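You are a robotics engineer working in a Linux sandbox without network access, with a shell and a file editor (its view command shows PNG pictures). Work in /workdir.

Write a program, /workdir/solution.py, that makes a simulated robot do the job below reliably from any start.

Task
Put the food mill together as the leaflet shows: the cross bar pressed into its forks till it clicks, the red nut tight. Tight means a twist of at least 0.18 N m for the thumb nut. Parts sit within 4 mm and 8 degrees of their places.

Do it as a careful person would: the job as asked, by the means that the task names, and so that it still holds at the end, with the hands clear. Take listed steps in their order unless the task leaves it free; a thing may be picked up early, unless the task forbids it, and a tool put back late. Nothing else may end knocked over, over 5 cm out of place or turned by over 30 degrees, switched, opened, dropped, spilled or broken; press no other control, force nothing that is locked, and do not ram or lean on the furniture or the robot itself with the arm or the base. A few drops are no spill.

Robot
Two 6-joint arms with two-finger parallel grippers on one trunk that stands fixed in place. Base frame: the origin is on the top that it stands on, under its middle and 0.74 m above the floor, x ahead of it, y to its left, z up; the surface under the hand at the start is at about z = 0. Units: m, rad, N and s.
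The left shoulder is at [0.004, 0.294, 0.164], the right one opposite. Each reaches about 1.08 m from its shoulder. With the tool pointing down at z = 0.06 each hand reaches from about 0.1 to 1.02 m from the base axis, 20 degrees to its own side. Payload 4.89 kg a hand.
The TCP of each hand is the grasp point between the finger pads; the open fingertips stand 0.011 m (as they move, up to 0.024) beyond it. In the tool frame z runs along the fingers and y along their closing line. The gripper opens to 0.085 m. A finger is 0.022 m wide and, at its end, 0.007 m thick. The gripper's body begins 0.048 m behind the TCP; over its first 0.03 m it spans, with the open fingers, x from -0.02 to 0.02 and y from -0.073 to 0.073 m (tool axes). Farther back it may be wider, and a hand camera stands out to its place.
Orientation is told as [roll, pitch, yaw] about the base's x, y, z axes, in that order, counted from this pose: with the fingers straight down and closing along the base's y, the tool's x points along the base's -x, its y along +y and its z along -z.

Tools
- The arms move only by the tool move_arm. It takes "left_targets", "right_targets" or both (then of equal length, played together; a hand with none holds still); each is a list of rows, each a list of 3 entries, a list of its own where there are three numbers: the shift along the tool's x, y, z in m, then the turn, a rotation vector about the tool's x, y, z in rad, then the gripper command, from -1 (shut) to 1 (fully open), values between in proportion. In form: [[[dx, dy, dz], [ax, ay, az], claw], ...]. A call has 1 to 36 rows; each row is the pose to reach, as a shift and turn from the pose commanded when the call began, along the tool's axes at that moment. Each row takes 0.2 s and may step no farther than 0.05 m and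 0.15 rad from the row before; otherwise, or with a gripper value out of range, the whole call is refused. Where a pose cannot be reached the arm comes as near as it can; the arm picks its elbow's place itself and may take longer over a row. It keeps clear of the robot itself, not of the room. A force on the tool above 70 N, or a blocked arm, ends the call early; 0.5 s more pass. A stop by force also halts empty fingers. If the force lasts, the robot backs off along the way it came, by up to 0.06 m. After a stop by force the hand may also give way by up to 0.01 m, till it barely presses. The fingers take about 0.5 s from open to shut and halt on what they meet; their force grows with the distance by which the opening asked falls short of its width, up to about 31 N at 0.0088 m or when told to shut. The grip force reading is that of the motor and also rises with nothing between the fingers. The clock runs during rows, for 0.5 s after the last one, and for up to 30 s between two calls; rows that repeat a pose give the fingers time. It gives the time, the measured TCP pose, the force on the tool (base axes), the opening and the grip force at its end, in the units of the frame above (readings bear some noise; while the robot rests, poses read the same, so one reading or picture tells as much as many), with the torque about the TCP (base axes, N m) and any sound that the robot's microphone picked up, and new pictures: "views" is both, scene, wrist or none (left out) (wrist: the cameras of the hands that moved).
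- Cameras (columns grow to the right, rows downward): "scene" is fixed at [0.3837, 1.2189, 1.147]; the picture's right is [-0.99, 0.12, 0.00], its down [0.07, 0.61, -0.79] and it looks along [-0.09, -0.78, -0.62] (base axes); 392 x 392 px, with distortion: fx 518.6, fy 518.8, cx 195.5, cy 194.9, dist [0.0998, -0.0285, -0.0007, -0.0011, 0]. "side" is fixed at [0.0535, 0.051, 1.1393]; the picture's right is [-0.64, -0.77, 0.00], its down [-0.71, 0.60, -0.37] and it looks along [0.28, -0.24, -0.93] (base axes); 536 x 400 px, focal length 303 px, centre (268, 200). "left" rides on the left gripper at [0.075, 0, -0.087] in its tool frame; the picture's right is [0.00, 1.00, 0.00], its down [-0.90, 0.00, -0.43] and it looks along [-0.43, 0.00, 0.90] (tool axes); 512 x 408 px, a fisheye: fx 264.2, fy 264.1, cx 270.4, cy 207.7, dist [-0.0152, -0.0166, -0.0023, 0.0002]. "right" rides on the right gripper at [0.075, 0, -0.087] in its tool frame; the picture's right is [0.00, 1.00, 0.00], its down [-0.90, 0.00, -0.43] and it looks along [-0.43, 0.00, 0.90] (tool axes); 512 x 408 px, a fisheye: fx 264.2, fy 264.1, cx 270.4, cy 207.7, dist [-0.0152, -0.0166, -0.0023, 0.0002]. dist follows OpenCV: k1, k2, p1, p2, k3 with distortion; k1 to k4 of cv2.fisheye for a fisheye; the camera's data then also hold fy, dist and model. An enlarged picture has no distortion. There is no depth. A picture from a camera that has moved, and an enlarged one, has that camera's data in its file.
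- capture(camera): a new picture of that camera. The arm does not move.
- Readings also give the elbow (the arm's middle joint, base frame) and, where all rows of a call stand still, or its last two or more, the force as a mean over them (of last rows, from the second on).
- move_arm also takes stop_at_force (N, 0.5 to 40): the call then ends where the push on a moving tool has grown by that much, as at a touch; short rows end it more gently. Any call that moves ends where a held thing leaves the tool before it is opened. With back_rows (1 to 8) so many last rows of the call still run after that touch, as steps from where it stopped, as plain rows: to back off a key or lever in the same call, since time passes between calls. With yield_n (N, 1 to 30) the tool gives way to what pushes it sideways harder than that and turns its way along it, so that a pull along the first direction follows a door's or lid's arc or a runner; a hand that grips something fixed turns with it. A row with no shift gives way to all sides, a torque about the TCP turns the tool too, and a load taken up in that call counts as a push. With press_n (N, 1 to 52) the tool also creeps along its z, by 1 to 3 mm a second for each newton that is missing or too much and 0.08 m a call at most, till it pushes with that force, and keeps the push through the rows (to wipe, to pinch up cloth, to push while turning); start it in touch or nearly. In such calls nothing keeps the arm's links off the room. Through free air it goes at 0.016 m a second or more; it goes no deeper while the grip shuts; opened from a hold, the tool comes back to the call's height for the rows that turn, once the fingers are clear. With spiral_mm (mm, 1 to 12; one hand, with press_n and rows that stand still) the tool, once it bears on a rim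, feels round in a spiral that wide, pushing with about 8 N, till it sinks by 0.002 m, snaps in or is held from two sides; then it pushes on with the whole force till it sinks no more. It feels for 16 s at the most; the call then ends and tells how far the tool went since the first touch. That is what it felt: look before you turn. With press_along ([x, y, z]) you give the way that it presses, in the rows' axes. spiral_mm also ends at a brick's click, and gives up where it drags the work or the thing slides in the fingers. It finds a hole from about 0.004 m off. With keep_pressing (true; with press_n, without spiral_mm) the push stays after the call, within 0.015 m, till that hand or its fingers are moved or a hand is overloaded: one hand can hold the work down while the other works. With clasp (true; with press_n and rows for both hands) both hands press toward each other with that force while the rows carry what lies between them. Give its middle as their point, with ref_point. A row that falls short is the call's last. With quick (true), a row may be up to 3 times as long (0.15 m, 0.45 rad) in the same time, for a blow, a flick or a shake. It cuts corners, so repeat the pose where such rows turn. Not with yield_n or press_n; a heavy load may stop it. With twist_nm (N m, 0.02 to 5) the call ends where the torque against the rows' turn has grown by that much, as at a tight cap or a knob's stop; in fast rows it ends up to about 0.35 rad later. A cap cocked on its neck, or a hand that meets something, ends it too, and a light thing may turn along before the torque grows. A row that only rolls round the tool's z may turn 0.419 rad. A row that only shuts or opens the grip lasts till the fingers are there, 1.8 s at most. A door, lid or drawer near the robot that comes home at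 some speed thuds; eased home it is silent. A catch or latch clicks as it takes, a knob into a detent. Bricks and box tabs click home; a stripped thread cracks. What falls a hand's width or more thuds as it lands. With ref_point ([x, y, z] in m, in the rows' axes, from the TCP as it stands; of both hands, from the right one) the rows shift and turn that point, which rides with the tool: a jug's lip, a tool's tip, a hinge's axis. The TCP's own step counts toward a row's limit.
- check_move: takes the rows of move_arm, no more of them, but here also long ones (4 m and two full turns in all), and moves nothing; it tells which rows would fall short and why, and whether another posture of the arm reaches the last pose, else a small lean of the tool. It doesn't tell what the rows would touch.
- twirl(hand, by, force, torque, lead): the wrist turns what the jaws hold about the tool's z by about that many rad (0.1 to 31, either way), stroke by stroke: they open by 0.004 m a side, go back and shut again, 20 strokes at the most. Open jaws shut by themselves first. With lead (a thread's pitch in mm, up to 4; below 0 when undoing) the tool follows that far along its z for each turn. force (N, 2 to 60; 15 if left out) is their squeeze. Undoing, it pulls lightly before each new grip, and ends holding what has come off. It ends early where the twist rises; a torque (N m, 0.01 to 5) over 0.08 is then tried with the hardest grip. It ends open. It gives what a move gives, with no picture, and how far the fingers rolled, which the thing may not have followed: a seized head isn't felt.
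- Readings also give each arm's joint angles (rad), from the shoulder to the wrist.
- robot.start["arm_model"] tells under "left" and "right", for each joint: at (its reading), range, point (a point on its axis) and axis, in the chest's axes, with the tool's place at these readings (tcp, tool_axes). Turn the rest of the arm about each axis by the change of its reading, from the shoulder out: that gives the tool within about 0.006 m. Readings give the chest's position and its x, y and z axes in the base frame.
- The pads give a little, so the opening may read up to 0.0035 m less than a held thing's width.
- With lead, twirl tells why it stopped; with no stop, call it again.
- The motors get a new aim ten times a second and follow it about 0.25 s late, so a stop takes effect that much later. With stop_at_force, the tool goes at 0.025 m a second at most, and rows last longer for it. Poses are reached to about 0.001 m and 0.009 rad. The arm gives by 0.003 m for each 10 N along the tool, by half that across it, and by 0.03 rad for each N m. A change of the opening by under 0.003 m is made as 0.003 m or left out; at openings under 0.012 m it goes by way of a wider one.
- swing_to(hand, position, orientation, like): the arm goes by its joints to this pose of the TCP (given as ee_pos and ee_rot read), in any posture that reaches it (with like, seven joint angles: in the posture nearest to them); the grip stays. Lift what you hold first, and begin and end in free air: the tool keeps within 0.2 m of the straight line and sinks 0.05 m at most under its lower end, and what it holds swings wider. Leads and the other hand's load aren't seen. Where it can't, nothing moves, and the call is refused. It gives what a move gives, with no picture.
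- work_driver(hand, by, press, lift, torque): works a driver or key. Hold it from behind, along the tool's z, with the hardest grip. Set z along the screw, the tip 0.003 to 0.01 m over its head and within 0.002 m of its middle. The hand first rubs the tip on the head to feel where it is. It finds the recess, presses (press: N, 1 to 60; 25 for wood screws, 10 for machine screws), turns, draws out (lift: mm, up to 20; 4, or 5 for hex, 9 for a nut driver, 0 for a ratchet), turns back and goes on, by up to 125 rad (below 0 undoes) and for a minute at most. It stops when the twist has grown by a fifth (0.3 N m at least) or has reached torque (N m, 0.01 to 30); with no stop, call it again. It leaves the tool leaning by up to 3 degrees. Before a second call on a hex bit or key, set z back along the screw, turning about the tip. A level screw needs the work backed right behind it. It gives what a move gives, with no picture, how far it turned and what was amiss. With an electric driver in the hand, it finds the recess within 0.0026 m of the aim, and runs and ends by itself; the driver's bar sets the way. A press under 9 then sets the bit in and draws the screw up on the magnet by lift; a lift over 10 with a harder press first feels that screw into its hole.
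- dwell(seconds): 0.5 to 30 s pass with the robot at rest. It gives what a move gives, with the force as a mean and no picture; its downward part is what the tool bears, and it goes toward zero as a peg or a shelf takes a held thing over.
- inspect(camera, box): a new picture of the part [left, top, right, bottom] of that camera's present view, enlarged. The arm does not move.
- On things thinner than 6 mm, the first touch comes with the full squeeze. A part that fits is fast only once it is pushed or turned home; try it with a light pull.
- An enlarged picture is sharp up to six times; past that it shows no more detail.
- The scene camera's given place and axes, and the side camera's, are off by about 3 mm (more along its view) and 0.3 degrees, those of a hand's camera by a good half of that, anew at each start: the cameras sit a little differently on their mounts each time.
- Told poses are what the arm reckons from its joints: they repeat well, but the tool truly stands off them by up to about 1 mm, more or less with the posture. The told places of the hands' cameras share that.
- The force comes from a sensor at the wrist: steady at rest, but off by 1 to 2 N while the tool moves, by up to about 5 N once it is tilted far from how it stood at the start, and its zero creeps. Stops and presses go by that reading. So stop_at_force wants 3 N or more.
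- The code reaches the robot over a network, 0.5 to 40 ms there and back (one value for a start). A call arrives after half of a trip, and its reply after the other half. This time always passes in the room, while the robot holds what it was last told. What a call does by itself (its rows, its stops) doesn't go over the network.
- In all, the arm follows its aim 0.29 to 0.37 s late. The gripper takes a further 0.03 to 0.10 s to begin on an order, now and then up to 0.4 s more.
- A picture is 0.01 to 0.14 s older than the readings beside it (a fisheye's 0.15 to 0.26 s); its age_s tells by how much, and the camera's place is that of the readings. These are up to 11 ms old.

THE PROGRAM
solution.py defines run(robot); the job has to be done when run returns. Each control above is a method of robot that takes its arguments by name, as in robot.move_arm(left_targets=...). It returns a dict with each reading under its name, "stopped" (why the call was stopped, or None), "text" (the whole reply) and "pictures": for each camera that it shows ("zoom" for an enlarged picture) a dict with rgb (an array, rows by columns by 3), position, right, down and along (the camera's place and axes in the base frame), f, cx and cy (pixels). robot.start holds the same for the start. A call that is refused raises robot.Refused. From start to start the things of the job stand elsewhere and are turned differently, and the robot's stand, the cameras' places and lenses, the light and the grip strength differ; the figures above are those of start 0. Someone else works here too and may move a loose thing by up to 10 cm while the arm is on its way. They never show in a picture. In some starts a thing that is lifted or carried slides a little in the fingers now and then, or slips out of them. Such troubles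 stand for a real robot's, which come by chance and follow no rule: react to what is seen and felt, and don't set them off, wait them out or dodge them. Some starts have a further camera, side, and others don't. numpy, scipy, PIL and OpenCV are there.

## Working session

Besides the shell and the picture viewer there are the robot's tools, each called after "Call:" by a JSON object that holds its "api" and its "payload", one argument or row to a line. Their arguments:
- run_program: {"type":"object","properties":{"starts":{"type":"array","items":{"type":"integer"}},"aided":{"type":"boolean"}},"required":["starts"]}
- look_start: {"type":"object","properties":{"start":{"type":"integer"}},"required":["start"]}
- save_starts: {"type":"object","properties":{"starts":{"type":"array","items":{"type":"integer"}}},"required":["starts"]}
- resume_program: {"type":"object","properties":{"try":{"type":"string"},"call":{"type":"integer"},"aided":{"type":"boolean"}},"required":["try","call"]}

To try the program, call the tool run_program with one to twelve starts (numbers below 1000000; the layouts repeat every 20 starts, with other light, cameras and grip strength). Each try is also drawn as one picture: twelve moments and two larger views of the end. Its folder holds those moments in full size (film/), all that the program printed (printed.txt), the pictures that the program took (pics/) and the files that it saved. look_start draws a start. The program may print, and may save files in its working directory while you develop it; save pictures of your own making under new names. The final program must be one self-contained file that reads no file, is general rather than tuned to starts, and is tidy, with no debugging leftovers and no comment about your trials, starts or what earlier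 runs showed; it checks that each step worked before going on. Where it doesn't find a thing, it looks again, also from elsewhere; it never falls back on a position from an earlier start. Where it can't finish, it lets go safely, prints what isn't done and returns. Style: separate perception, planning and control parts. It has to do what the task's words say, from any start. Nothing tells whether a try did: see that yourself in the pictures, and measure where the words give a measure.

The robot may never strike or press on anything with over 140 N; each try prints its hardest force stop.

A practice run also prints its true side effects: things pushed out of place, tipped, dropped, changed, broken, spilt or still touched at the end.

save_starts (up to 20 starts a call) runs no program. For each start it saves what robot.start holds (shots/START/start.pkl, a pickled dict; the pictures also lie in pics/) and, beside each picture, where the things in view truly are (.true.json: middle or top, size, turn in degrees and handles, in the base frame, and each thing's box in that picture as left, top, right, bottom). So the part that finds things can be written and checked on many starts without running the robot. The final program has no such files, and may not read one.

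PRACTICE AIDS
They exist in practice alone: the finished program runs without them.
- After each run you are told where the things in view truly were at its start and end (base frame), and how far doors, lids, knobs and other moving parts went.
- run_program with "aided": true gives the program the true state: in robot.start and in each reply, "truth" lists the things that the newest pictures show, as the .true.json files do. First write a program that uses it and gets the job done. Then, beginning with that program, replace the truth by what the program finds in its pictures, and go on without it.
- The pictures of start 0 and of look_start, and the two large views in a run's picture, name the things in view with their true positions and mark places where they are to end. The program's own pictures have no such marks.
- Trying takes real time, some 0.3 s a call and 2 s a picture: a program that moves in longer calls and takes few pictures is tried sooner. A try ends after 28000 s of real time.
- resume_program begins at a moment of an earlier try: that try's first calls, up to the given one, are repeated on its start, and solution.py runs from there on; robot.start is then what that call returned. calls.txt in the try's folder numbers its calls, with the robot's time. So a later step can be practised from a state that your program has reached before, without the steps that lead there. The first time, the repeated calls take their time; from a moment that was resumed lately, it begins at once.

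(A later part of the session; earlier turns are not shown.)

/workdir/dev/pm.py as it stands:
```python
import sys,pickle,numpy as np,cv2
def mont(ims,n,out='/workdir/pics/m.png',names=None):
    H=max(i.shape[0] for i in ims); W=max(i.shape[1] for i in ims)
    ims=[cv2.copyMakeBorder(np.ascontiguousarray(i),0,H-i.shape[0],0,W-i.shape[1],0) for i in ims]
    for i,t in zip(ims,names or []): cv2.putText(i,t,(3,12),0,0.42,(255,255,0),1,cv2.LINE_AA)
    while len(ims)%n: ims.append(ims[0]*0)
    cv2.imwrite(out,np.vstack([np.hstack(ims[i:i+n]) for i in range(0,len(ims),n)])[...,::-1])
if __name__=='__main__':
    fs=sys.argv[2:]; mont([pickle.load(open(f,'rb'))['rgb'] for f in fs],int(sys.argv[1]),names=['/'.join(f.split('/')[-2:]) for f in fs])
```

```bash
cd /workdir && cat src/a_geometry.py src/b2_parts.py; cat dev/t35.py
```

```text
"""Put a food mill together with two arms.

The order is the leaflet's: sieve disc, paddle, cross bar, crank, thumb nut.
The file has six parts: geometry, models, perception, planning, control and the job.
Poses are 4 x 4 matrices in the base frame; units are m, rad and N.
"""
import collections
import functools
import itertools
import re
from dataclasses import dataclass, replace

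import cv2
import numpy as np
from scipy.sparse.csgraph import dijkstra
from scipy.spatial import ConvexHull
from scipy.spatial.transform import Rotation

X, Y, Z = np.eye(3)
SIDES = {"left": 1, "right": -1}
rad = np.radians


class Trouble(Exception):
    """A step did not work out."""


class Moved(Trouble):
    """Something is no longer where the plan had it."""


class Stuck(Exception):
    """The job can't be finished."""


# =============================================================================
# Geometry
# =============================================================================

def pose(position=(0, 0, 0), rotvec=(0, 0, 0)):
    T = np.eye(4)
    T[:3, :3] = cv2.Rodrigues(np.array(rotvec, float))[0]
    T[:3, 3] = position
    return T


def turn(axis, angle):
    return pose(rotvec=axis * angle)


def rise(height):
    return pose(Z * height)


def upright(T, height=0.0):
    """The pose stood level at that height."""
    return pose((T[0, 3], T[1, 3], height), yaw_of(T) * Z)


def distance(A, B):
    return np.linalg.norm(A[:3, 3] - B[:3, 3])


def angle_between(A, B):
    return np.arccos(np.clip(((A[:3, :3] * B[:3, :3]).sum() - 1) / 2, -1, 1))


def inverse(T):
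    out = np.eye(4)
    out[:3, :3] = T[:3, :3].T
    out[:3, 3] = -T[:3, :3].T @ T[:3, 3]
    return out


def apply(T, points):
    return np.asarray(points) @ T[:3, :3].T + T[:3, 3]


def rotvec_of(T):
    return Rotation.from_matrix(T[:3, :3]).as_rotvec()


def tool_pose(position, yaw=0.0, tilt=0.0, roll=0.0):
    """Fingers down at zero angles; a tilt swings the camera's side of the hand upward."""
    T = pose(position)
    T[:3, :3] = Rotation.from_euler("xyz", (roll, tilt, yaw)).as_matrix() * (-1, 1, -1)
    return T


def yaw_of(T):
    return np.arctan2(T[1, 0] - T[0, 1], T[0, 0] + T[1, 1])


def lean_of(T):
    return np.arccos(np.clip(T[2, 2], -1, 1))


def wrap(angle, period=2 * np.pi):
    return (angle + period / 2) % period - period / 2


def unit(vectors):
    return vectors / np.maximum(np.linalg.norm(vectors, axis=-1, keepdims=True), 1e-12)


def between(A, B, step=0.02, angle_step=0.1):
    """Poses on the straight way from A (left out) to B."""
    move, spin = B[:3, 3] - A[:3, 3], rotvec_of(inverse(A) @ B)
    count = int(max(1, np.ceil(np.linalg.norm(move) / step), np.ceil(np.linalg.norm(spin) / angle_step)))
    return [pose(move * s) @ A @ pose(rotvec=spin * s) for s in np.arange(1, count + 1) / count]


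def ring(radius, z, count=32, centre=(0, 0), phase=0.0):
    a = phase + np.arange(count) * 2 * np.pi / count
    return np.c_[centre[0] + radius * np.cos(a), centre[1] + radius * np.sin(a), np.full(count, z)]


def corners(xs, ys, zs):
    return np.array(list(itertools.product(xs, ys, zs)), float)


def rounded(points, radius):
    """The points blown up to balls."""
    return (points[:, None] + radius * unit(corners(*[(-1, 0, 1)] * 3))).reshape(-1, 3)


def thinned(points, step):
    """One of the points for each cube of this size."""
    return points[np.unique((points / step).round(), axis=0, return_index=True)[1]]


def lathe(profile, count=32, centre=(0, 0)):
    """Points of a round body from its (radius, z) profile."""
    return np.vstack([ring(r, z, count, centre) for r, z in profile])


def loop(points):
    """The segments of a closed line."""
    points = np.asarray(points, float)
    return np.stack([points, np.roll(points, -1, 0)], 1)


def sight_gap(eye, points, spot):
    """How near the lines from the eye to the points pass by a spot."""
    rays = points - eye
    share = (rays @ (spot - eye) / np.einsum("ij,ij->i", rays, rays)).clip(0, 1)
    return np.linalg.norm(eye - spot + share[:, None] * rays, axis=1)


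def segment_gap(a, b, c, d):
    """The distance between the segments ab and cd; all four broadcast."""
    u, v, w = b - a, d - c, a - c
    uu, uv, vv, uw, vw = ((p * q).sum(-1) for p, q in ((u, u), (u, v), (v, v), (u, w), (v, w)))
    s = ((uv * vw - vv * uw) / (uu * vv - uv ** 2 + 1e-12)).clip(0, 1)
    t = ((uv * s + vw) / (vv + 1e-12)).clip(0, 1)
    s = ((uv * t - uw) / (uu + 1e-12)).clip(0, 1)
    return np.linalg.norm(w + s[..., None] * u - t[..., None] * v, axis=-1)


class Solid:
    """A convex body, given by its corner points."""

    def __init__(self, points):
        hull = ConvexHull(points)
        self.points = hull.points[hull.vertices]
        box = np.vstack([np.c_[np.eye(3), -self.points.max(0)], np.c_[-np.eye(3), self.points.min(0)]])
        self.planes = np.unique(np.vstack([hull.equations, box]).round(7), axis=0)
        face, k = np.nonzero(hull.neighbors > np.arange(len(hull.neighbors))[:, None])
        normals = hull.equations[np.c_[face, hull.neighbors[face, k]], :3]
        ends = np.c_[hull.simplices[face, (k + 1) % 3], hull.simplices[face, (k + 2) % 3]]
        bend = np.arccos(np.clip((normals[:, 0] * normals[:, 1]).sum(1), -1, 1))
        real = bend > 1e-3
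        self.edges, self.normals, self.sharp = hull.points[ends[real]], normals[real], bend[real] > rad(50)

    def outline(self, eye):
        """The edges that show from the eye: the contour and the sharp ones in front."""
        facing = (self.normals * (eye - self.edges[:, :1])).sum(2) > 0
        return self.edges[(facing[:, 0] != facing[:, 1]) | (self.sharp & facing.any(1))]

    def hides(self, eye, points, skin):
        """Which of the points lie behind or inside the body."""
        start = self.planes[:, :3] @ eye + self.planes[:, 3] + skin
        slope = (points - eye) @ self.planes[:, :3].T
        cross = -start / np.where(np.abs(slope) < 1e-12, 1e-12, slope)
        enter = np.where(slope < 0, cross, 0).max(1).clip(0)
        return enter < np.where(slope >= 0, cross, 1).min(1).clip(None, 1)


class Shape:
    """Solids whose edges show, further drawn edges, and solids that only take up room."""

    def __init__(self, drawn=(), marks=(), plain=()):
        self.drawn = [Solid(p) for p in drawn]
        self.solids = self.drawn + [Solid(p) for p in plain]
        self.marks = list(marks)
        self.points = np.vstack([s.points for s in self.solids])
        self.centre = (self.points.min(0) + self.points.max(0)) / 2
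        self.radius = np.linalg.norm(self.points - self.centre, axis=1).max()
        self.planes = np.vstack([s.planes for s in self.solids])
        self.first_planes = np.cumsum([0] + [len(s.planes) for s in self.solids[:-1]])

    def spokes(self, shares):
        """Points at these shares of the way from each solid's corners to its middle."""
        return np.vstack([s.points + share * (s.points.mean(0) - s.points) for share in shares for s in self.solids])

    def cloud(self):
        """Points about a centimetre apart that stand for the body."""
        return thinned(self.spokes(np.linspace(0, 1, 12)), 0.012)

    def resting(self, down):
        """The pose in which the body lies on the facet of its hull that faces most nearly this way."""
        planes = ConvexHull(self.points).equations
        plane = planes[np.argmax(planes[:, :3] @ down)]
        T = pose(rotvec=Rotation.align_vectors([-Z], [plane[:3]])[0].as_rotvec())
        return pose(-apply(T, self.centre) * (1, 1, 0) - plane[3] * Z) @ T

    def hides(self, eye, points, skin=0.0002):
        hidden = np.zeros(len(points), bool)
        near = np.flatnonzero(sight_gap(eye, points, self.centre) < self.radius - skin)
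        if len(near):
            hidden[near] = np.any([s.hides(eye, points[near], skin) for s in self.solids], 0)
        return hidden

    def gap(self, points):
        """A lower bound of each point's distance from the body."""
        return np.maximum.reduceat(points @ self.planes[:, :3].T + self.planes[:, 3], self.first_planes, 1).min(1)

    def edge_points(self, eye, spacing):
        """Evenly spaced points on the edges seen from the eye, and the edges' directions."""
        edges = np.vstack([s.outline(eye) for s in self.drawn] + self.marks)
        step = edges[:, 1] - edges[:, 0]
        ends = np.cumsum(np.linalg.norm(step, axis=1))
        at = np.arange(spacing / 2, ends[-1], spacing)
        k = np.searchsorted(ends, at)
        along = unit(step[k])
        points = edges[k, 1] - along * (ends[k] - at)[:, None]
        shown = ~self.hides(eye, points)
        return points[shown], along[shown]


# The parts stand on their own z = 0, with their axis (or hole) on z.
KNOB, STAND_HEIGHT = np.array([0, 0.069, 0.028]), 0.014


def bowl_shape():
    """The forks lie on x, the handle points along y."""
    profile = [(0.05, 0.041), (0.05, 0.0437), (0.066, 0.041), (0.0625, 0.044), (0.0947, 0.115), (0.0985, 0.115)]
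    rings = [ring(r, z, 24) for r, z in profile]
    shell = [np.vstack([points[[k, k - 1]] for points in rings[layer]])
             for k in range(24) for layer in (slice(0, 4), slice(2, 6))]
    rims = [loop(ring(r, z, 48)) for r, z in ((0.05, 0.044), (0.0622, 0.0445), (0.0947, 0.115), (0.0985, 0.115))]
    cheek = np.vstack([corners((0.091, 0.104), (0.0134, 0.015), [0.128]),
                       corners((0.091, 0.104), (0.0104, 0.015), (0.116, 0.122))])
    end = np.vstack([corners((0.107, 0.109), (-0.015, 0.015), [0.128]),
                     corners((0.104, 0.109), (-0.015, 0.015), (0.116, 0.122))])
    forks = [p * (sx, sy, 1) for p, flips in ((cheek, (1, -1)), (end, (1,))) for sx in (1, -1) for sy in flips]
    handle = rounded(corners((-0.008, 0.008), (0.126, 0.1965), (0.099, 0.1045)), 0.0033)
    neck = corners((-0.008, 0.008), (0.09, 0.123), (0.1, 0.104))
    leg = np.vstack([ring(0.008, 0, 8, (0.11, 0)), ring(0.008, 0.012, 8, (0.11, 0)), ring(0.004, 0.075, 8, (0.082, 0))])
    legs = [apply(turn(Z, rad(a)), leg) for a in (30, 150, 270)]
    beds = [corners((s * 0.091, s * 0.109), (-0.015, 0.015), (0.112, 0.116)) for s in (1, -1)]
    return Shape(forks + [handle], rims, shell + legs + beds + [neck])


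def disc_shape():
    pin = lathe([(0.005, 0.003), (0.005, 0.023), (0.003, 0.027)])
    rims = [loop(ring(0.061, 0.003, 48)), loop(ring(0.06, 0, 48))]
    return Shape([pin], rims, [lathe([(0.061, 0), (0.061, 0.003)], 24)])


def paddle_shape():
    a = rad(np.arange(0, 121, 20))
    rim = np.c_[0.056 * np.cos(a), 0.056 * np.sin(a), np.linspace(0.003, 0.025, 7)]
    root = rim * (0.17, 0.17, 1)
    line = np.vstack([root[0], rim, root[-1]])
    plates = [np.vstack([rim[k:k + 3], root[k:k + 3]]) for k in (0, 2, 4)]
    plates = [np.vstack([p - 0.0008 * Z, p - 0.003 * Z]) for p in plates]
    hub = lathe([(0.0104, 0), (0.0104, 0.029), (0.006, 0.032)])
    shaft = lathe([(0.0061, 0.03), (0.0061, 0.085)])
    square = np.vstack([corners((-0.004, 0.004), (-0.004, 0.004), (0.085, 0.096)),
                        corners((-0.0027, 0.0027), (-0.0027, 0.0027), [0.0994])])
    thread = lathe([(0.003, 0.0994), (0.003, 0.1103), (0.002, 0.112)])
    marks = [loop(line)[:-1] * (s, s, 1) for s in (1, -1)] + [loop(ring(0.002, 0.112))]
    return Shape([hub, shaft, square, thread], marks, [p * (s, s, 1) for p in plates for s in (1, -1)])


def bar_shape():
    body = corners((-0.1035, 0.1035), (-0.01, 0.01), (0, 0.01))
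    return Shape([body], [loop(ring(0.007, z)) for z in (0, 0.01)])


def crank_shape():
    """The arm points along y."""
    hub = corners((-0.011, 0.011), (-0.011, 0.011), (0, 0.0148))
    arm = corners((-0.0064, 0.0064), (0.011, 0.0785), (0, 0.0043))
    knob = lathe([(0.008, 0.015), (0.0117, 0.022), (0.0117, 0.031), (0.01, 0.038), (0.007, 0.04)], centre=KNOB[:2])
    neck = lathe([(0.006, 0.004), (0.006, 0.015)], 12, KNOB[:2])
    return Shape([knob, hub, arm], [loop(ring(0.0061, z, 4, phase=np.pi / 4)) for z in (0, 0.0148)], [neck])


def nut_shape():
    flutes = np.cos(np.arange(72) * np.pi / 3)[:, None]
    rim = ring(1, 0, 72) * (0.0129 + 0.0006 * flutes)
    marks = [loop(line + z * Z) for line in (rim, ring(0.0031, 0)) for z in (0, 0.016)]
    return Shape([], marks, [lathe([(0.0127, 0), (0.0127, 0.016)], 12)])


def stand_shape():
    pin = lathe([(0.005, STAND_HEIGHT), (0.005, 0.032)], 8)
    return Shape([corners((-0.04, 0.04), (-0.04, 0.04), (0, STAND_HEIGHT))], [], [pin])


def leaflet_shape():
    return Shape([np.vstack([corners((-0.21, 0.21), (-0.0965, 0.0965), [0]), corners((-0.21, 0.21), [0], [0.265])])])


SHAPES = {"bowl": bowl_shape(), "disc": disc_shape(), "paddle": paddle_shape(), "bar": bar_shape(),
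          "crank": crank_shape(), "nut": nut_shape(), "stand": stand_shape(), "leaflet": leaflet_shape()}

# How things lie on the table, the most upright first. A part that has fallen may have another side down.
OTHER_SIDES = {"disc": [(0, 0.4, 0.92)], "paddle": [(0.86, -0.3, 0.42)], "bar": [Y, Z], "crank": [X, -X],
               "nut": [(0.97, 0.26, 0), Z]}
RESTS = {name: [np.eye(4)] + [shape.resting(down) for down in OTHER_SIDES.get(name, ())]
         for name, shape in SHAPES.items()}
# How parts may be let go: as they lie, but a disc that is held by its rim leans on its far edge.
RELEASES = RESTS | {"disc": [np.eye(4), pose(0.026 * Z, rad(-25) * X)]}


def nearest_rest(name, T):
    """The place on the table, and the rest there, that come nearest to a thing's pose."""
    rest = max(RESTS[name], key=lambda R: R[2, :3] @ T[2, :3])
    return upright(T @ inverse(rest)), rest


@dataclass(frozen=True)
class Pinch:
    """A place on a part where the fingers can take it."""
    middle: tuple           # in the part's frame
    depth: float            # how far below the middle the pads may reach
    width: float
    yaws: tuple             # of the tool on the part, in degrees
    cost: float = 0.0
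    precise: bool = True    # firm enough to fit the part; else only to move it
    roll: float = 0.0       # about the part's x, for a part that doesn't lie upright
    slant: float = 60       # of the hand from the vertical at the most, in degrees


@dataclass(frozen=True)
class Part:
    pinches: list
    symmetry: float         # it fits again after this turn, in degrees
    seat: float             # height of its underside when in place
    entry: float            # height of its underside before it meets anything
    slack: float = 0.003    # this far over its seat it finds the rest of the way by itself


ALL_ROUND = tuple(range(0, 360, 15))
ALONG_BAR = (0, -0.03, 0.03, -0.06, 0.06, -0.088, 0.088)
PARTS = {
    "disc": Part([Pinch((0, 0, 0.014), 0.008, 0.01, ALL_ROUND),
                  Pinch((0, -0.048, 0.0015), 0.014, 0.003, (0, 180), 0, False, rad(90), 75)], 15, 0.044, 0.145, 0.005),
    "paddle": Part([Pinch((0, 0, 0.064), 0.008, 0.012, ALL_ROUND)], 15, 0.047, 0.15, 0.005),
    "bar": Part([Pinch((x, 0, 0.005), 0.0025, 0.02, (0, 180), 12 * abs(x), abs(x) < 0.04) for x in ALONG_BAR]
                + [Pinch((x, 0, 0.005), 0.0075, 0.01, (0, 180), 12 * abs(x), False, rad(90)) for x in ALONG_BAR],
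                180, 0.118, 0.164, 0.006),
    "crank": Part([Pinch((0, 0, 0.0075), 0.0045, 0.022, (90, 270)), Pinch((0, 0, 0.011), 0.004, 0.022, (0, 180), 0.3),
                   Pinch((0, KNOB[1], 0.024), 0.008, 0.0234, ALL_ROUND, 0.5, False)], 90, 0.131, 0.164),
    "nut": Part([Pinch((0, 0, 0.008), 0.0045, 0.026, ALL_ROUND[1::2])], 15, 0.152, 0.164),
}
HOSTS = {"paddle": "disc", "bar": "paddle", "crank": "paddle", "nut": "paddle"}
exec(open('/workdir/dev/lib.py').read())
def case(f):
    c=pickle.load(open(f,'rb')); d=os.path.dirname(f); s=Scene(); s.things,s.fitted,s.edges,s.walls=dict(c['things']),list(c['fitted']),c['edges'],c['walls']
    return s,c['name'],[run_view(d,v,m) for v,m in zip(c['views'],c['mounts'])]
def crop(v,s,im=None,k=2,half=130):
    u=v.project(apply(s.things['bowl'],0.08*Z)); im=cv2.resize(v.rgb,None,fx=k,fy=k) if im is None else im
    return cv2.getRectSubPix(im,(2*half*k,2*half*k),tuple(float(x) for x in u*k))
```

```bash
cd /workdir && cp -r src /tmp/src_backup_8 && grep -n "Outline\|LYING_ANYHOW" -r src dev/*.py | grep -v "^dev/base" | cut -c1-170; cat dev/debug.py; cat dev/x_drop.py; cat dev/sub.py; cat dev/lib.py; ls runs/045_*/inbowl*.pkl
```

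```text
src/c1_view.py:91:class Outline:
src/c1_view.py:145:    found = [Outline(view, shape, T, blockers) for view in views]
src/c3_scene.py:7:SLID_FAR, LYING_ANYHOW = (0.004, 0.001, 0.006, 0.02, 0.15, 0.3), (0.024, 0.024, 0.01, 0.2, 0.2, 0.15)
src/c3_scene.py:134:            yield fit(SHAPES[name], guess, views, LYING_ANYHOW, self.shapes(name), place).pose
dev/dims.py:5:        ol=Outline(v,shape,pose(o)@T,[])
dev/lib.py:35:        o=Outline(view,shape,T,list(blockers))
dev/t39.py:9:    outline = Outline.__new__(Outline)


# ---- development hooks ----
import pickle as _pk, time as _tm
np.set_printoptions(precision=1,suppress=True,linewidth=200)
_LOG=open('log.txt','w'); _N=[0]; _CALLS=[0]
def _log(*a): print(*a,file=_LOG,flush=True)
_print=print
def print(*a,**k):
    _print(*a,**k)
    if 'file' not in k: _print('##',*a,file=_LOG,flush=True)
def _pr(T): return 'p=%s r=%s'%(T[:3,3]*1e3,np.degrees(rotvec_of(T)))
_NAME={id(s):n for n,s in SHAPES.items()}
_VIEWS={}
def _vid(v):
    if not hasattr(v,'vid'):
        v.vid=len(_VIEWS); _VIEWS[v.vid]=1
        _pk.dump(dict(png=cv2.imencode('.png',v.rgb,[cv2.IMWRITE_PNG_COMPRESSION,1])[1],**{k:getattr(v,k) for k in('focal','middle','fisheye','told','hand','mount','links')},opening=v.opening),open('v%03d.pkl'%v.vid,'wb'))
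    return v.vid
_vinit=View.__init__
def _vi(self,picture,hand,opening,mount,links):
    _vinit(self,picture,hand,opening,mount,links); self.opening=opening; _vid(self)
View.__init__=_vi
_FITS=open('fits.pkl','wb')
_fit=fit
def fit(shape,guess,views,spread,blockers=(),frame=None):
    r=_fit(shape,guess,views,spread,blockers,frame); _N[0]+=1; F=guess if frame is None else frame
    n=_NAME.get(id(shape),'?')
    _log('  fit%d %s v%s sup %.2f %s | d %s'%(_N[0],n,[_vid(v) for v in views],r.support,_pr(r.pose),_pr(inverse(F)@r.pose@inverse(guess)@F)))
    _pk.dump(dict(n=_N[0],name=n,guess=guess,views=[_vid(v) for v in views],mounts=[v.mount for v in views],spread=spread,blockers=[(_NAME.get(id(s)),T) for s,T in blockers],frame=frame,pose=r.pose,support=r.support),_FITS); _FITS.flush()
    return r
_call=Arms.call
def _c(self,control,**kw):
    r=_call(self,control,**kw); _CALLS[0]+=1
    if control in('capture','inspect'): return r
    side=kw.get('hand') or ('left' if 'left_targets' in kw else 'right')
    extra=[l for l in r['text'].split('\n') if l and not l.startswith(('left_','right_','chest','time')) and 'joints allow' not in l]
    rows=kw.get(side+'_targets',[])
    _log('c%d t%.0f %s %s n%d %s p=%s F=%s open=%.1f %s'%(_CALLS[0],r['time'],control[:4],side[0],len(rows),{k:v for k,v in kw.items() if 'targets' not in k and k not in('press_along','hand')} or '',np.array(r[side+'_ee_pos'])*1e3,np.array(r[side+'_ft_force']),r[side+'_opening']*1e3,' | '.join(extra)[:330]))
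    if 'truth' in r and r['truth']!=getattr(self,'_tr',None): self._tr=r['truth']
    return r
Arms.call=_c
def _wrap(cls,name):
    f=getattr(cls,name)
    def g(self,*a,**k):
        _log('>',name,*[x for x in a if isinstance(x,str)]); t=_tm.time()
        return f(self,*a,**k)
    setattr(cls,name,g)
for _n in 'survey calibrate_camera grasp set_down aim insert sits mount free_hands click_bar tighten_nut hand_over look_into_bowl recover holds_fast find_afresh'.split():
    if hasattr(Job,_n): _wrap(Job,_n)
_pt=plan_transfer
def plan_transfer(*a):
    t=_tm.time(); b=_pt(*a)
    if b is None: _log('  plan NONE',a[1],_pr(a[0].things[a[1]])); _pk.dump(a[0].__dict__,open('noplan%d.pkl'%_CALLS[0],'wb')); return b
    _log('  plan',a[1],b.side,b.aim,'rest',b.rest[:2],'tilt %.0f'%np.degrees(np.arcsin(b.grip.pose[2,0])),'grip',b.grip.pose[:3,3]*1e3,'%.1fs'%(_tm.time()-t)); return b
_cal=calibrate
def calibrate(*a):
    m,T=_cal(*a); _log('  mount',_pr(inverse(pose(CAMERA_PLACE))@m@pose(CAMERA_PLACE)),'bowl',_pr(T),len(a[2])); return m,T
_route=Room.route
_RN=[0]
def _r(self,side,goal,load=None):
    t=_tm.time(); w=_route(self,side,goal,load)
    if not w or _tm.time()-t>8:
        _RN[0]+=1; _log('  route%d'%_RN[0],side,'FAILED' if not w else 'slow','%.0fs'%(_tm.time()-t),_pr(goal))
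        _pk.dump(dict(things=self.things,walls=self.walls,joints=self.joints,openings=self.openings,side=side,goal=goal,load=load),open('route%d.pkl'%_RN[0],'wb'))
    return w
Room.route=_r
_work=Job.work
def _w(self):
    try: _work(self)
    finally:
        _pk.dump(dict(things=self.scene.things,fitted=self.scene.fitted,edges=self.scene.edges,walls=self.scene.walls,mounts=self.arms.mounts),open('state.pkl','wb'))
Job.work=_w
_mount=Job.mount
_SN=[0]
def _m(self,name):
    _SN[0]+=1; _log('  state%d'%_SN[0],'after c%d'%_CALLS[0])
    _pk.dump(dict(things=self.scene.things,fitted=self.scene.fitted,edges=self.scene.edges,walls=self.scene.walls,mounts=self.arms.mounts,joints={s:self.arms.joints(s) for s in SIDES}),open('state%d.pkl'%_SN[0],'wb'))
    return _mount(self,name)
Job.mount=_m
_fib=Scene.find_in_bowl
_BN=[0]
def _fb(self,name,views):
    _BN[0]+=1; t=_tm.time(); _pk.dump(dict(name=name,things=self.things,fitted=self.fitted,edges=self.edges,walls=self.walls,views=[_vid(v) for v in views],mounts=[v.mount for v in views]),open('inbowl%d.pkl'%_BN[0],'wb'))
    r=_fib(self,name,views); _log('  INBOWL%d'%_BN[0],name,r,_pr(self.things[name]) if r else '','lean %.0f'%np.degrees(lean_of(self.things[name])) if r else '','%.0fs'%(_tm.time()-t)); return r
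Scene.find_in_bowl=_fb

# practice harness: let parts fall into the bowl
_insert=Job.insert
def _ins(self):
    side,name,grip=self.held
    if not hasattr(self,'rng'):
        self.rng=np.random.default_rng(SEED+int(abs(self.arms.robot.start['left_ee_pos'][0]*1e4+self.arms.robot.start['left_ee_pos'][1]*1e5)))
        self.todrop=[n for n,p in CHANCE.items() if self.rng.random()<p]; _log('TODROP',self.todrop)
    if name in self.todrop:
        self.todrop.remove(name); B=self.scene.things['bowl']
        for _ in range(60):
            a=self.rng.uniform(0,7); r=self.rng.uniform(*RADIUS[name])
            low={'disc':0.135,'paddle':0.135,'bar':0.168,'crank':0.168,'nut':0.172}[name]
            T=pose(B[:3,3]+(r*np.cos(a),r*np.sin(a),low+self.rng.uniform(0.005,0.025)),self.rng.uniform(0,7)*Z); H=T@grip.pose
            if (self.room().least_gaps(side,[H],grip.wide,grip.load(name))>(0.005,0.004,0)).all() and self.try_to_go(side,H):
                _log('DROP',name,'r %.0f'%(r*1e3)); self.arms.set_fingers(side,0.05)
                raise Trouble(f'HARNESS dropped the {name}')
    return _insert(self)
Job.insert=_ins
SEED=1
CHANCE={'disc':0.5,'paddle':0.5,'bar':0.7,'crank':0.6,'nut':0.8}
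RADIUS={'disc':(0.02,0.07),'paddle':(0.015,0.07),'bar':(0.01,0.07),'crank':(0.02,0.07),'nut':(0.025,0.08)}
MOST_TRIES=6
def sub(f,a,b,n=1):
    f='/workdir/src/'+f if not f.startswith('/') else f
    s=open(f).read(); assert s.count(a)>=1,(f,a); open(f,'w').write(s.replace(a,b) if n==0 else s.replace(a,b,n))
import glob,pickle,sys,time,os
sys.path.insert(0,'/workdir/dev')
for f in sorted(glob.glob('/workdir/src/[a-f]*.py')): exec(compile(open(f).read(),f,'exec'))
from pm import mont
np.set_printoptions(precision=4,suppress=True,linewidth=200)
CAMERA_AXIS=np.array([-0.4304,0,0.9026])
R0=np.diag([-1.,1,-1])
def oldview(f,side='left',opening=None,mount=None,wide=None):
    p=pickle.load(open(f,'rb'))
    if 'tcp' not in p and os.path.exists(f.rsplit('_z',1)[0]+'.pkl'): q=pickle.load(open(f.rsplit('_z',1)[0]+'.pkl','rb'))
    else: q=p
    if 'tcp' in q:
        H=pose(q['tcp']); H[:3,:3]=q['R']
    else:
        # from the camera
        C=np.eye(4); C[:3,:3]=np.c_[q['right'],q['down'],q['along']]; C[:3,3]=q['position']
        L=np.eye(4); L[:3,:3]=np.c_[Y,np.cross(CAMERA_AXIS,Y),CAMERA_AXIS]; L[:3,3]=CAMERA_PLACE
        H=C@inverse(L); u,_,v=np.linalg.svd(H[:3,:3]); H[:3,:3]=u@v
    v=View(p,H,opening if opening is not None else p.get('opening',0.085),np.eye(4) if mount is None else mount,[]); v.src=p; v.name=f
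    return v
NAMES={'food mill bowl':'bowl','sieve disc':'disc','paddle':'paddle','mill crank':'crank','cross bar':'bar','thumb nut':'nut','leaflet':'leaflet'}
def truths(lst):
    out={}
    for t in lst:
        n=NAMES.get(t['name'],'stand' if 'stand' in t['name'] else None)
        if n is None: continue
        T=pose([*t['centre'][:2],t['foot_top_z'][0]],Z*rad(t['yaw']))
        if n=='bowl': T=T@pose(-0.045*Y)
        if n=='crank': T=T@pose(-0.036*Y)
        out[n]=T
    return out
def overlay(view,items,blockers=(),k=1,crop=None,col=(255,0,255)):
    im=cv2.resize(view.rgb,None,fx=k,fy=k,interpolation=cv2.INTER_CUBIC)
    for shape,T in items:
        o=Outline(view,shape,T,list(blockers))
        if not len(o.points): continue
        px,_=o.trace(inverse(view.camera())@T); ag=o.agreement(inverse(view.camera())@T,view.edges)
        for u,a in zip((px+0.5)*k-0.5,ag): cv2.circle(im,(int(round(u[0]*16)),int(round(u[1]*16))),14,(0,255,0) if a>0.35 else col,-1,cv2.LINE_AA,4)
    return im
def pr(T): return 'p=%s r=%s'%(np.round(T[:3,3]*1e3,1),np.round(np.degrees(rotvec_of(T)),1))
def tool_of(read,side):
    T=pose(read[side+'_ee_pos']); T[:3,:3]=Rotation.from_euler('xyz',read[side+'_ee_rot']).as_matrix()@R0; return T
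def survey_views(d):
    out=[]
    for side in SIDES:
        for k in range(3):
            v=oldview(f'{d}/{side}{k}.pkl'); other='right' if side=='left' else 'left'; s=SIDES[other]
            q=solve_joints(side,v.hand,0.3)
            H=pose((0.33,0.34*s,0.42)); H[:3,:3]=Rotation.from_euler('y',rad(10) if other=='left' else 0).as_matrix()@R0
            q2=solve_joints(other,H,0.3)
            links=[(a[0],b[0],r) for a,b,r in skeleton(side,q)[1][:6]+skeleton(other,q2)[1]]+MAST
            v.links=links; v.side=side; out.append(v)
    return out
def survey_truth(d):
    tr={}
    for side in SIDES:
        for k in range(3): tr.update(truths(pickle.load(open(f'{d}/{side}{k}.pkl','rb'))['read']['truth']))
    return tr
DIRS=sorted(glob.glob('/workdir/runs/01[67]_start*'),key=lambda d:int(d.split('start')[1])%20)
def run_view(d,vid,mount=None):
    p=pickle.load(open(f'{d}/v{vid:03d}.pkl','rb')); v=View.__new__(View)
    v.rgb=cv2.imdecode(p['png'],1)
    for k in('focal','middle','fisheye','told','hand','mount','links'): setattr(v,k,p[k])
    if mount is not None: v.mount=mount
    v.opening=p['opening']; v.fingers=hand_shape(round(p['opening']*1000)); return v
def run_fits(d):
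    out={}; f=open(f'{d}/fits.pkl','rb')
    while True:
        try: r=pickle.load(f)
        except EOFError: return out
        out[r['n']]=r
def fit_args(d,r):
    return SHAPES[r['name']],r['guess'],[run_view(d,v,m) for v,m in zip(r['views'],r['mounts'])],r['spread'],[(SHAPES[n],T) for n,T in r['blockers'] if n],r['frame']
def show(ims,cols=3,size=420,out='/workdir/pics/m.png'):
    t=[]
    for im in ims:
        s=size/max(im.shape[:2]); im=cv2.resize(im,None,fx=s,fy=s,interpolation=cv2.INTER_AREA if s<1 else cv2.INTER_CUBIC)
        c=np.zeros((size,size,3),np.uint8); c[:im.shape[0],:im.shape[1]]=im[:size,:size]; t.append(c)
    cols=min(cols,len(t))
    while len(t)%cols: t.append(np.zeros((size,size,3),np.uint8))
    cv2.imwrite(out,np.vstack([np.hstack(t[k:k+cols]) for k in range(0,len(t),cols)])[...,::-1])
def first_scene(d):
    n=len(next(iter(run_fits(d).values()))['views'])
    vs=[run_view(d,k) for k in range(n)]
    s=Scene(); miss=s.find_all(list(PATTERNS),vs); return s,vs,miss
Room.including=lambda self,**things: replace(self,things=self.things|things)
runs/045_start20/inbowl1.pkl
runs/045_start20/inbowl2.pkl
runs/045_start21/inbowl1.pkl
runs/045_start21/inbowl2.pkl
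runs/045_start21/inbowl3.pkl
runs/045_start21/inbowl4.pkl
runs/045_start21/inbowl5.pkl
runs/045_start21/inbowl6.pkl
runs/045_start21/inbowl7.pkl
runs/045_start21/inbowl8.pkl
runs/045_start23/inbowl1.pkl
runs/045_start23/inbowl2.pkl
runs/045_start23/inbowl3.pkl
runs/045_start23/inbowl4.pkl
runs/045_start23/inbowl5.pkl
runs/045_start24/inbowl1.pkl
runs/045_start24/inbowl2.pkl
runs/045_start24/inbowl3.pkl
runs/045_start26/inbowl1.pkl
runs/045_start26/inbowl2.pkl
runs/045_start26/inbowl3.pkl
runs/045_start26/inbowl4.pkl
runs/045_start29/inbowl1.pkl
runs/045_start29/inbowl2.pkl
runs/045_start29/inbowl3.pkl
runs/045_start29/inbowl4.pkl
runs/045_start29/inbowl5.pkl
```

```bash
cd /workdir && cat src/d2_plans.py src/e_control.py
```

```text
SIDE_ROOM, LOOK_BACK, LIFT, TIP_CLEARANCE = 0.007, 0.08, 0.025, 0.0025
FITTING_TILTS, MOVING_TILTS = (0, 12, -12, 25), np.arange(-180, 180, 11.25)
FIT, MOVE, HAND_OVER = "fit", "move", "hand over"
REST_POSTURES = [np.array([pan, lift, 1.55 - lift, 1.55, np.pi / 2, 0])
                 for pan, lift in ((0, -0.15), (-0.8, -0.15), (-1.5, -0.15), (-0.45, -0.4), (0.7, -0.15))]


@dataclass
class Grip:
    """The tool's pose in a part's frame, and the width between the fingers."""
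    pose: np.ndarray
    width: float

    @property
    def wide(self):
        return self.width + 2 * SIDE_ROOM

    def load(self, name):
        """The held part's points in the tool frame."""
        return apply(inverse(self.pose), SHAPES[name].cloud)

    def lack(self, T):
        """How much higher the fingertips have to be to stay off the table, with the part at T."""
        reach = self.wide / 2 + 0.007
        tips = corners((-0.011, 0.011), (-reach, reach), [tip_reach(self.width)])
        return max(TIP_CLEARANCE - apply(T @ self.pose, tips)[:, 2].min(), 0)

    def cleared(self, T):
        """The grip, slid along its pads until the fingertips stay off the table."""
        hand = T @ self.pose
        up = Z - hand[2, 1] * hand[:3, 1]
        return Grip(inverse(T) @ pose(self.lack(T) * up / max(up[2], 0.1)) @ hand, self.width)

    def suits(self, T):
        """Whether the hand comes from above and has room over the table, with the part at T."""
        hand, spheres = T @ self.pose, hand_spheres(self.wide)
        lowest = (apply(hand, spheres[:, :3])[:, 2] - spheres[:, 3]).min()
        from_above = hand[2, 2] < -0.15 and (abs(hand[2, 1]) < 0.6 or self.width < 0.005)
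        return from_above and self.lack(T) < 0.008 and lowest > -self.lack(T)


@dataclass
class Transfer:
    """Which arm takes a part with which grip while the other one rests, and what it does with the part."""
    side: str
    rest: np.ndarray
    grip: Grip
    aim: str


def grip_at(pinch, yaw, tilt):
    """Whatever the tilt, the pads' lowest corner keeps to the pinch's depth."""
    raised = max(0.008 * np.cos(tilt) + 0.011 * abs(np.sin(tilt)) - pinch.depth, 0)
    tool = tool_pose(raised * Z, yaw, tilt) @ rise(0.008 - tip_reach(pinch.width))
    return Grip(pose(pinch.middle, pinch.roll * X) @ tool, pinch.width)


def slant_of(hand):
    return np.pi - lean_of(hand)


def grip_options(name, T):
    """(cost, aim, kind, grip) for the grips on a part that lies at T, the cheapest first.

    A part that can't be fitted at once is moved to a handier spot and stood more upright on the way.
    The bar, which can't be rolled over on the table, goes from hand to hand for that.
    """
    options, fallen = [], lean_of(T) > rad(40)
    for pinch in PARTS[name].pinches:
        for tilt, yaw in itertools.product(rad(FITTING_TILTS) if pinch.precise and not fallen else (), rad(pinch.yaws)):
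            options.append((1.5 * abs(tilt) + pinch.cost, FIT, (pinch, tilt), grip_at(pinch, yaw, tilt)))
        for tilt, yaw in itertools.product(rad(MOVING_TILTS), rad(pinch.yaws)):
            plain = grip_at(pinch, yaw, tilt)
            slant = slant_of(T @ plain.pose)
            for rest in RELEASES[name] if slant < rad(pinch.slant) else ():
                grip = plain.cleared(rest).cleared(T)
                if distance(grip.pose, plain.pose) < 0.011 and grip.suits(rest) and grip.suits(T):
                    cost = 1.5 + 0.25 * (slant + slant_of(rest @ grip.pose)) + pinch.cost
                    passed = fallen and abs(pinch.middle[0]) > 0.05
                    options.append((cost + 2 * lean_of(rest) * (not passed), HAND_OVER if passed else MOVE, None, grip))
                    break
    return sorted(options, key=lambda option: option[0])


def rooms_with_idle_arm(room, side):
    """The room for this arm, with the other one in each of its free rest postures."""
    idle, clear = other(side), room.posed(side, REST_POSTURES[0], FULLY_OPEN)
    free = [q for q in REST_POSTURES if (clear.gaps(idle, q, FULLY_OPEN) > (0, 0.02, 0)).all()]
    return [room.posed(idle, q, FULLY_OPEN) for q in free]


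def strain(side, T, gaps):
    """What speaks against a pose: little room, joints near their ends, a stretched arm."""
    q = solve_joints(side, T)
    slack = np.minimum(q - JOINT_RANGE[:, 0], JOINT_RANGE[:, 1] - q).min()
    return np.maximum(np.array([0.02, 0.025, 0.45, 1.2]) - (gaps[0], gaps[1], slack, q[2]), 0) @ (25, 60, 1, 0.5)


def lift_height(room, name, T):
    """How far a part is raised straight up: off the table, or out of the bowl."""
    points = apply(inverse(room.things["bowl"]) @ T, SHAPES[name].cloud)
    inside = (np.hypot(points[:, 0], points[:, 1]) < 0.095) & (points[:, 2] > 0.04)
    return max(LIFT, PARTS[name].entry + 0.005 - points[:, 2].min()) if inside.mean() > 0.3 else LIFT


def pick_strain(room, side, name, T, grip):
    """The strain of taking the part, which lies at T, with this grip; infinite if that can't be done."""
    hold = T @ grip.pose
    if solve_joints(side, hold) is None:
        return np.inf
    way = [hold @ rise(-LOOK_BACK), hold, rise(lift_height(room, name, T)) @ hold]
    gaps = room.without(name).least_gaps(side, way, grip.wide)
    if (gaps < (0, 0.003, 0)).any():
        return np.inf
    if replace(room, things={name: T}).least_gaps(side, [hold, hold @ rise(-0.05)], grip.wide)[1] < 0:
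        return np.inf
    return strain(side, hold, gaps)


def placings(room, side, name, seat, grip, origin):
    """(cost, the part's final pose) for each way of bringing it from a tool pose to its seat, the best first."""
    part, found = PARTS[name], []
    around = room.without(name, "disc", "paddle", "bar")
    for yaw in rad(np.arange(0, 360, part.symmetry)):
        T = seat @ turn(Z, yaw)
        hold = T @ grip.pose
        way = [rise(part.entry - part.seat + 0.04) @ hold, hold, hold @ rise(-0.06)]
        gaps = around.least_gaps(side, way, grip.wide)
        if (gaps > (0, 0.004, 0)).all():
            travel = np.abs(solve_joints(side, hold) - solve_joints(side, origin, 0.2)).max()
            found.append((strain(side, hold, gaps) + 0.15 * travel, T))
    return sorted(found, key=lambda option: option[0])


def plan_transfer(room, name, seat, tried):
    """The best way to take a part, or None. Holds like those that were tried before count against."""
    T, best, least, seatings = room.things[name], None, np.inf, {}
    rooms = [(side, rank, work) for side in SIDES for rank, work in enumerate(rooms_with_idle_arm(room, side))]
    for (cost, aim, kind, grip), (side, rank, work) in itertools.product(grip_options(name, T), rooms):
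        hold, key = T @ grip.pose, (kind, side, rank)
        cost += 0.15 * rank + 0.6 * sum(s == side and angle_between(hold, H) < 0.4 for s, H in tried)
        if cost + seatings.get(key, 0) < least:
            cost += pick_strain(work, side, name, T, grip)
        if aim == FIT and cost < least and key not in seatings:
            seatings[key] = 0.5 * min((s for s, _ in placings(work, side, name, seat, grip, hold)), default=np.inf)
        if cost + seatings.get(key, 0) < least:
            best, least = Transfer(side, work.joints[other(side)], grip, aim), cost + seatings.get(key, 0)
    return best


def free_spots(room, side, name, rest):
    """(cost, pose) for poses of a part on the bare table in this arm's easy reach, the best first."""
    here, spots = skeleton(side, room.joints[side])[0][0], []
    for spot in corners(np.arange(0.22, 0.62, 0.04), np.arange(-0.6, 0.61, 0.05), [0]):
        reach = np.linalg.norm(spot - SHOULDER * (1, SIDES[side], 0))
        for yaw in rad(range(0, 360, 30)) if 0.3 < reach < 0.7 else ():
            T = pose(spot, yaw * Z) @ rest
            gap = room.thing_gaps(np.insert(apply(T, SHAPES[name].cloud), 3, 0, 1)[None])[0]
            if gap > 0.02:
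                spots.append((20 * max(0.06 - gap, 0) + abs(reach - 0.42) + 0.5 * distance(T, here), T))
    return sorted(spots, key=lambda spot: spot[0])


def set_down_poses(room, side, name, grip):
    """Yield poses in which this arm can leave the held part, as upright and as handy to take again as can be."""
    for rest in filter(grip.suits, RELEASES[name]):
        options = grip_options(name, rest)
        next_grips = [option[3] for option in options if option[0] < options[0][0] + 0.05]
        found, least = [], np.inf
        for cost, T in free_spots(room, side, name, rise(grip.lack(rest)) @ rest):
            if cost < least + 0.3:
                cost += pick_strain(room, side, name, T, grip)
            if cost < least + 0.3:
                cost += min(pick_strain(room, side, name, T, g) for g in next_grips[::1 + len(next_grips) // 5])
            if cost < least + 0.3:
                found, least = found + [(cost, T)], min(least, cost)
        yield from [T for _, T in sorted(found, key=lambda spot: spot[0])][:20:4]


def plan_hand_over(room, side, name, grip):
    """The held part's pose, and the other hand's grip from its upper side, at which the hands can meet."""
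    taker, best, least, random = other(side), None, np.inf, np.random.default_rng(0)
    seconds = [grip_at(pinch, yaw, 0) for pinch in PARTS[name].pinches if not pinch.roll for yaw in rad(pinch.yaws)]
    seconds = [second for second in seconds if 0.1 < abs(second.pose[0, 3] - grip.pose[0, 3]) < 0.14]
    for spin in Rotation.from_quat(random.normal(size=(3000, 4))).as_rotvec():
        T = pose(random.uniform((0.25, -0.25, 0.15), (0.55, 0.25, 0.35)), spin)
        hold = T @ grip.pose
        reachable = [second for second in seconds if solve_joints(taker, T @ second.pose) is not None]
        if not reachable or solve_joints(side, hold) is None:
            continue
        gaps = room.least_gaps(side, [hold, hold @ rise(-LOOK_BACK)], grip.wide, grip.load(name))
        cost = 2 * T[2, 3] + strain(side, hold, gaps) if (gaps > (0, 0.03, 0.04)).all() else np.inf
        for second in reachable if cost < least else ():
            total = cost + pick_strain(room.posed(side, solve_joints(side, hold), grip.wide), taker, name, T, second)
            if total < least:
                best, least = (T, second), total
    if best is None:
        raise Trouble(f"the hands can't pass the {name} between them")
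    return best


def way_in(things, name, T):
    """The part's poses from its entry height down to its seat T; the bar follows the shaft at first."""
    part = PARTS[name]
    if name != "bar":
        return [rise(part.entry - part.seat) @ T, rise(min(0.03, part.entry - part.seat - 0.001)) @ T, T]
    shaft = [apply(things["paddle"], (z - things["paddle"][2, 3]) * Z) for z in (part.entry, 0.162, 0.13)]
    return [pose(point - T[:3, 3]) @ T for point in shaft] + [rise(0.007) @ T, T]


def camera_eye(hand):
    return apply(hand, CAMERA_PLACE)


def plan_hover(room, side, name, T, grip, key_points):
    """A tool pose near the way in from which the camera sees the key points past the held part."""
    over, best, most = rise(PARTS[name].entry - T[2, 3]) @ T @ grip.pose, None, -np.inf
    load, axes = grip.load(name), unit(np.array([over[:3, 0] * (-1, -1, 0), over[:3, 1] * (1, 1, 0), Z]))
    for offset in corners((0, -0.02, 0.02, 0.04, 0.07), (0, -0.02, 0.02, -0.04, 0.04), (0.015, 0.035)):
        hand = pose(offset @ axes) @ over
        blockers = [(hand_shape(round(grip.width * 1000)), hand), (SHAPES[name], hand @ inverse(grip.pose))]
        merit = (~hidden(camera_eye(hand), key_points, blockers, -0.003)).mean() - 3 * np.linalg.norm(offset)
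        if merit > most and (room.least_gaps(side, [hand, over], grip.width, load) > 0).all():
            best, most = hand, merit
    if best is None:
        raise Trouble(f"no room to hold the {name} over the bowl")
    return best


def plan_lookouts(room, side, point, count, height):
    """Tool poses over a point, turned as differently as can be, from which the camera sees it."""
    options = []
    for yaw in rad(np.arange(0, 360, 15)):
        T = tool_pose(point + Z * height, yaw) @ pose(-0.025 * X)
        if (room.least_gaps(side, [T], FULLY_OPEN) > (0.003, 0.02, 0)).all():
            q = solve_joints(side, T)
            links = room.posed(side, q, FULLY_OPEN).links(side)
            if not robot_hides(camera_eye(T), point + ring(0.04, 0, 6), [], links, 0).any():
                options.append((q[5], T))
    options.sort(key=lambda option: option[0])
    poses = [T for roll, T in options if abs(roll) < 2.3] or [T for _, T in options]
    return [poses[k] for k in np.linspace(0, len(poses) - 1, min(count, len(poses))).round().astype(int)]


def plan_upright_work(room, poses, opening):
    """(arm, the other one's rest posture, index) for the best of these tool poses to come down on from above."""
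    best, least = None, np.inf
    for side in SIDES:
        for rank, work in enumerate(rooms_with_idle_arm(room, side)):
            for index, T in enumerate(poses):
                gaps = work.least_gaps(side, [T @ rise(-LOOK_BACK), T], opening)
                cost = strain(side, T, gaps) + 0.15 * rank if (gaps > 0).all() else np.inf
                cost += 0.3 * distance(skeleton(side, room.joints[side])[0][0], T)
                if cost < least:
                    best, least = (side, work.joints[other(side)], index), cost
    if best is None:
        raise Trouble("no hand can get over the bowl")
    return best


def stop_pose(axis, azimuth, tilt):
    """Shut fingers, pointing at the shaft, in the way of the crank's knob."""
    return tool_pose(axis * (1, 1, 0) + 0.08 * ring(1, 0, 1, phase=azimuth)[0] + 0.16 * Z, azimuth, tilt)


def plan_tightening(room):
    """(turning arm, its grip's pose, the azimuth and tilt of the other hand that keeps the crank from turning)."""
    nut, best, least = room.things["nut"], None, np.inf
    grips = [upright(nut, nut[2, 3]) @ grip_at(PARTS["nut"].pinches[0], yaw, 0).pose for yaw in rad(ALL_ROUND[1::2])]
    towards_handle = yaw_of(room.things["bowl"]) + rad(77)
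    for side, tilt, turn_by in itertools.product(SIDES, rad((80, 70, 60)), rad(np.arange(-180, 180, 10))):
        holder, azimuth = other(side), towards_handle + turn_by
        stop = stop_pose(nut[:3, 3], azimuth, tilt)
        gaps = room.posed(side, REST_POSTURES[0], FULLY_OPEN).least_gaps(holder, [stop @ rise(-0.07), stop], 0)
        if (gaps < (0, 0.006, 0.02)).any():
            continue
        cost = strain(holder, stop, gaps) + 0.15 * abs(turn_by) + (rad(80) - tilt)
        joints = [(q, T) for q, T in ((solve_joints(side, T), T) for T in grips) if q is not None]
        if cost >= least or len(joints) < 9:
            continue
        work = room.without("nut", "paddle").posed(holder, solve_joints(holder, stop), 0)
        gaps = work.gaps(side, np.array([q for q, _ in joints]), 0.04)
        cost += 40 * max(-gaps[:, 0].min(), 0)
        start = joints[np.argmax(np.minimum(gaps[:, 0], 0.02) - [0.002 * abs(q[5]) for q, _ in joints])][1]
        above = work.least_gaps(side, [start @ rise(-LOOK_BACK)], 0.04)
        if (gaps.min(0) > (-0.02, 0.003, 0)).all() and (above > 0.01).all() and cost < least:
            best, least = (side, inverse(nut) @ start, azimuth, tilt), cost
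    if best is None:
        raise Trouble("no way to hold the crank while the nut is turned")
    return best


# =============================================================================
# Control
# =============================================================================

class Arms:
    """The robot's arms, grippers and hand cameras."""

    def __init__(self, robot):
        self.robot, self.reading = robot, dict(robot.start)
        self.claws = dict.fromkeys(SIDES, 1.0)
        self.mounts = {side: np.eye(4) for side in SIDES}
        self.sounds = []

    def tool(self, side):
        roll, tilt, yaw = self.reading[f"{side}_ee_rot"]
        return tool_pose(self.reading[f"{side}_ee_pos"], yaw, tilt, roll)

    def joints(self, side):
        return np.array(self.reading[f"{side}_joint angles"])[[0, 1, 3, 4, 5, 6]]

    def opening(self, side):
        return self.reading[f"{side}_opening"]

    def holds_something(self, side):
        return self.claws[side] == -1 and self.opening(side) > 0.0015

    def call(self, control, **arguments):
        try:
            reply = getattr(self.robot, control)(**arguments)
        except self.robot.Refused as refusal:
            raise Trouble(f"{control} was refused: {refusal}") from None
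        self.reading |= reply
        self.sounds += re.findall(r"\w+", " ".join(re.findall(r"^heard: (.*)$", reply["text"], re.MULTILINE)))
        return reply

    def play(self, side, steps, **options):
        """Run rows, given as poses in the present tool frame. Returns why the call was stopped, if it was."""
        rows = [[T[:3, 3].tolist(), rotvec_of(T).tolist(), self.claws[side]] for T in steps]
        return self.call("move_arm", **{f"{side}_targets": rows}, **options)["stopped"]

    def follow(self, side, poses):
        """Go through free air. A stretch that ends short, as it does after a push, is taken up once more."""
        again = False
        while poses:
            stretch, here = poses[:20], inverse(self.tool(side))
            stopped = self.play(side, [here @ T for T in stretch + stretch[-1:] * 2])
            if self.claws[side] == -1 and "left the tool" in (stopped or ""):
                raise Trouble(f"something slipped out of the {side} hand")
            if not stopped and distance(self.tool(side), stretch[-1]) < 0.005:
                poses, again = poses[20:], False
            elif again or (stopped and "left the tool" not in stopped):
                raise Trouble(f"the {side} arm didn't get through: {stopped or 'it fell short'}")
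            else:
                near = min(range(len(stretch)), key=lambda k: distance(self.tool(side), stretch[k]))
                poses, again = between(self.tool(side), stretch[near], ROW_SHIFT, ROW_TURN) + poses[near + 1:], True

    def go_straight(self, side, goal):
        self.follow(side, between(self.tool(side), goal, ROW_SHIFT, ROW_TURN))

    def feel(self, side, poses, force=5):
        """Go through the poses until something is touched. Tells whether the way was free."""
        here = inverse(self.tool(side))
        return not self.play(side, [here @ T for T in poses + poses[-1:]], stop_at_force=force)

    def feel_to(self, side, goal, slow=0.01, force=5):
        """The same on a straight line, slowly over its last stretch."""
        start = self.tool(side)
        late = pose(unit(start[:3, 3] - goal[:3, 3]) * min(slow, distance(start, goal))) @ goal
        return self.feel(side, between(start, late) + between(late, goal, 0.002), force)

    def press(self, side, force, **options):
        """Push straight down with this force."""
        down = (self.tool(side)[:3, :3].T @ -Z).tolist()
        self.play(side, [np.eye(4)] * 12, press_n=force, press_along=down, **options)

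    def weight(self, side):
        """What the tool bears at rest."""
        return -self.call("dwell", seconds=0.5)[f"{side}_ft_force"][2]

    def set_fingers(self, side, opening):
        """Open to this width, or shut with zero. Returns the opening reached."""
        claw = float(np.clip(2 * opening / FULLY_OPEN - 1, -1, 1))
        if claw != self.claws[side]:
            self.claws[side] = claw
            self.play(side, [np.eye(4)] * 3)
        return self.opening(side)

    def screw(self, side, torque, pitch):
        """Turn the held nut on for a while. Tells whether it came up to the torque."""
        reply = self.call("twirl", hand=side, by=20, lead=pitch, torque=torque)
        self.claws[side] = 2 * self.opening(side) / FULLY_OPEN - 1
        return "rose to the torque" in reply["text"]

    def look(self, side, links, spots=()):
        """The hand camera's wide view, then an enlarged one of each spot (point, radius) that lies in it."""
        def view(picture):
            return View(picture, self.tool(side), self.opening(side), self.mounts[side], links)

        views = [view(self.call("capture", camera=side)["pictures"][side])]
        size = np.array(views[0].rgb.shape[1::-1])
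        for point, radius in spots:
            middle, half = views[0].project(point), int(np.clip(radius / views[0].pixel_size(point), 43, 200))
            if views[0].holds(middle):
                corner = np.clip(middle.round() - half, 0, size - 2 * half).astype(int).tolist()
                box = corner + [c + 2 * half for c in corner]
                views.append(view(self.call("inspect", camera=side, box=box)["pictures"]["zoom"]))
        return views
```

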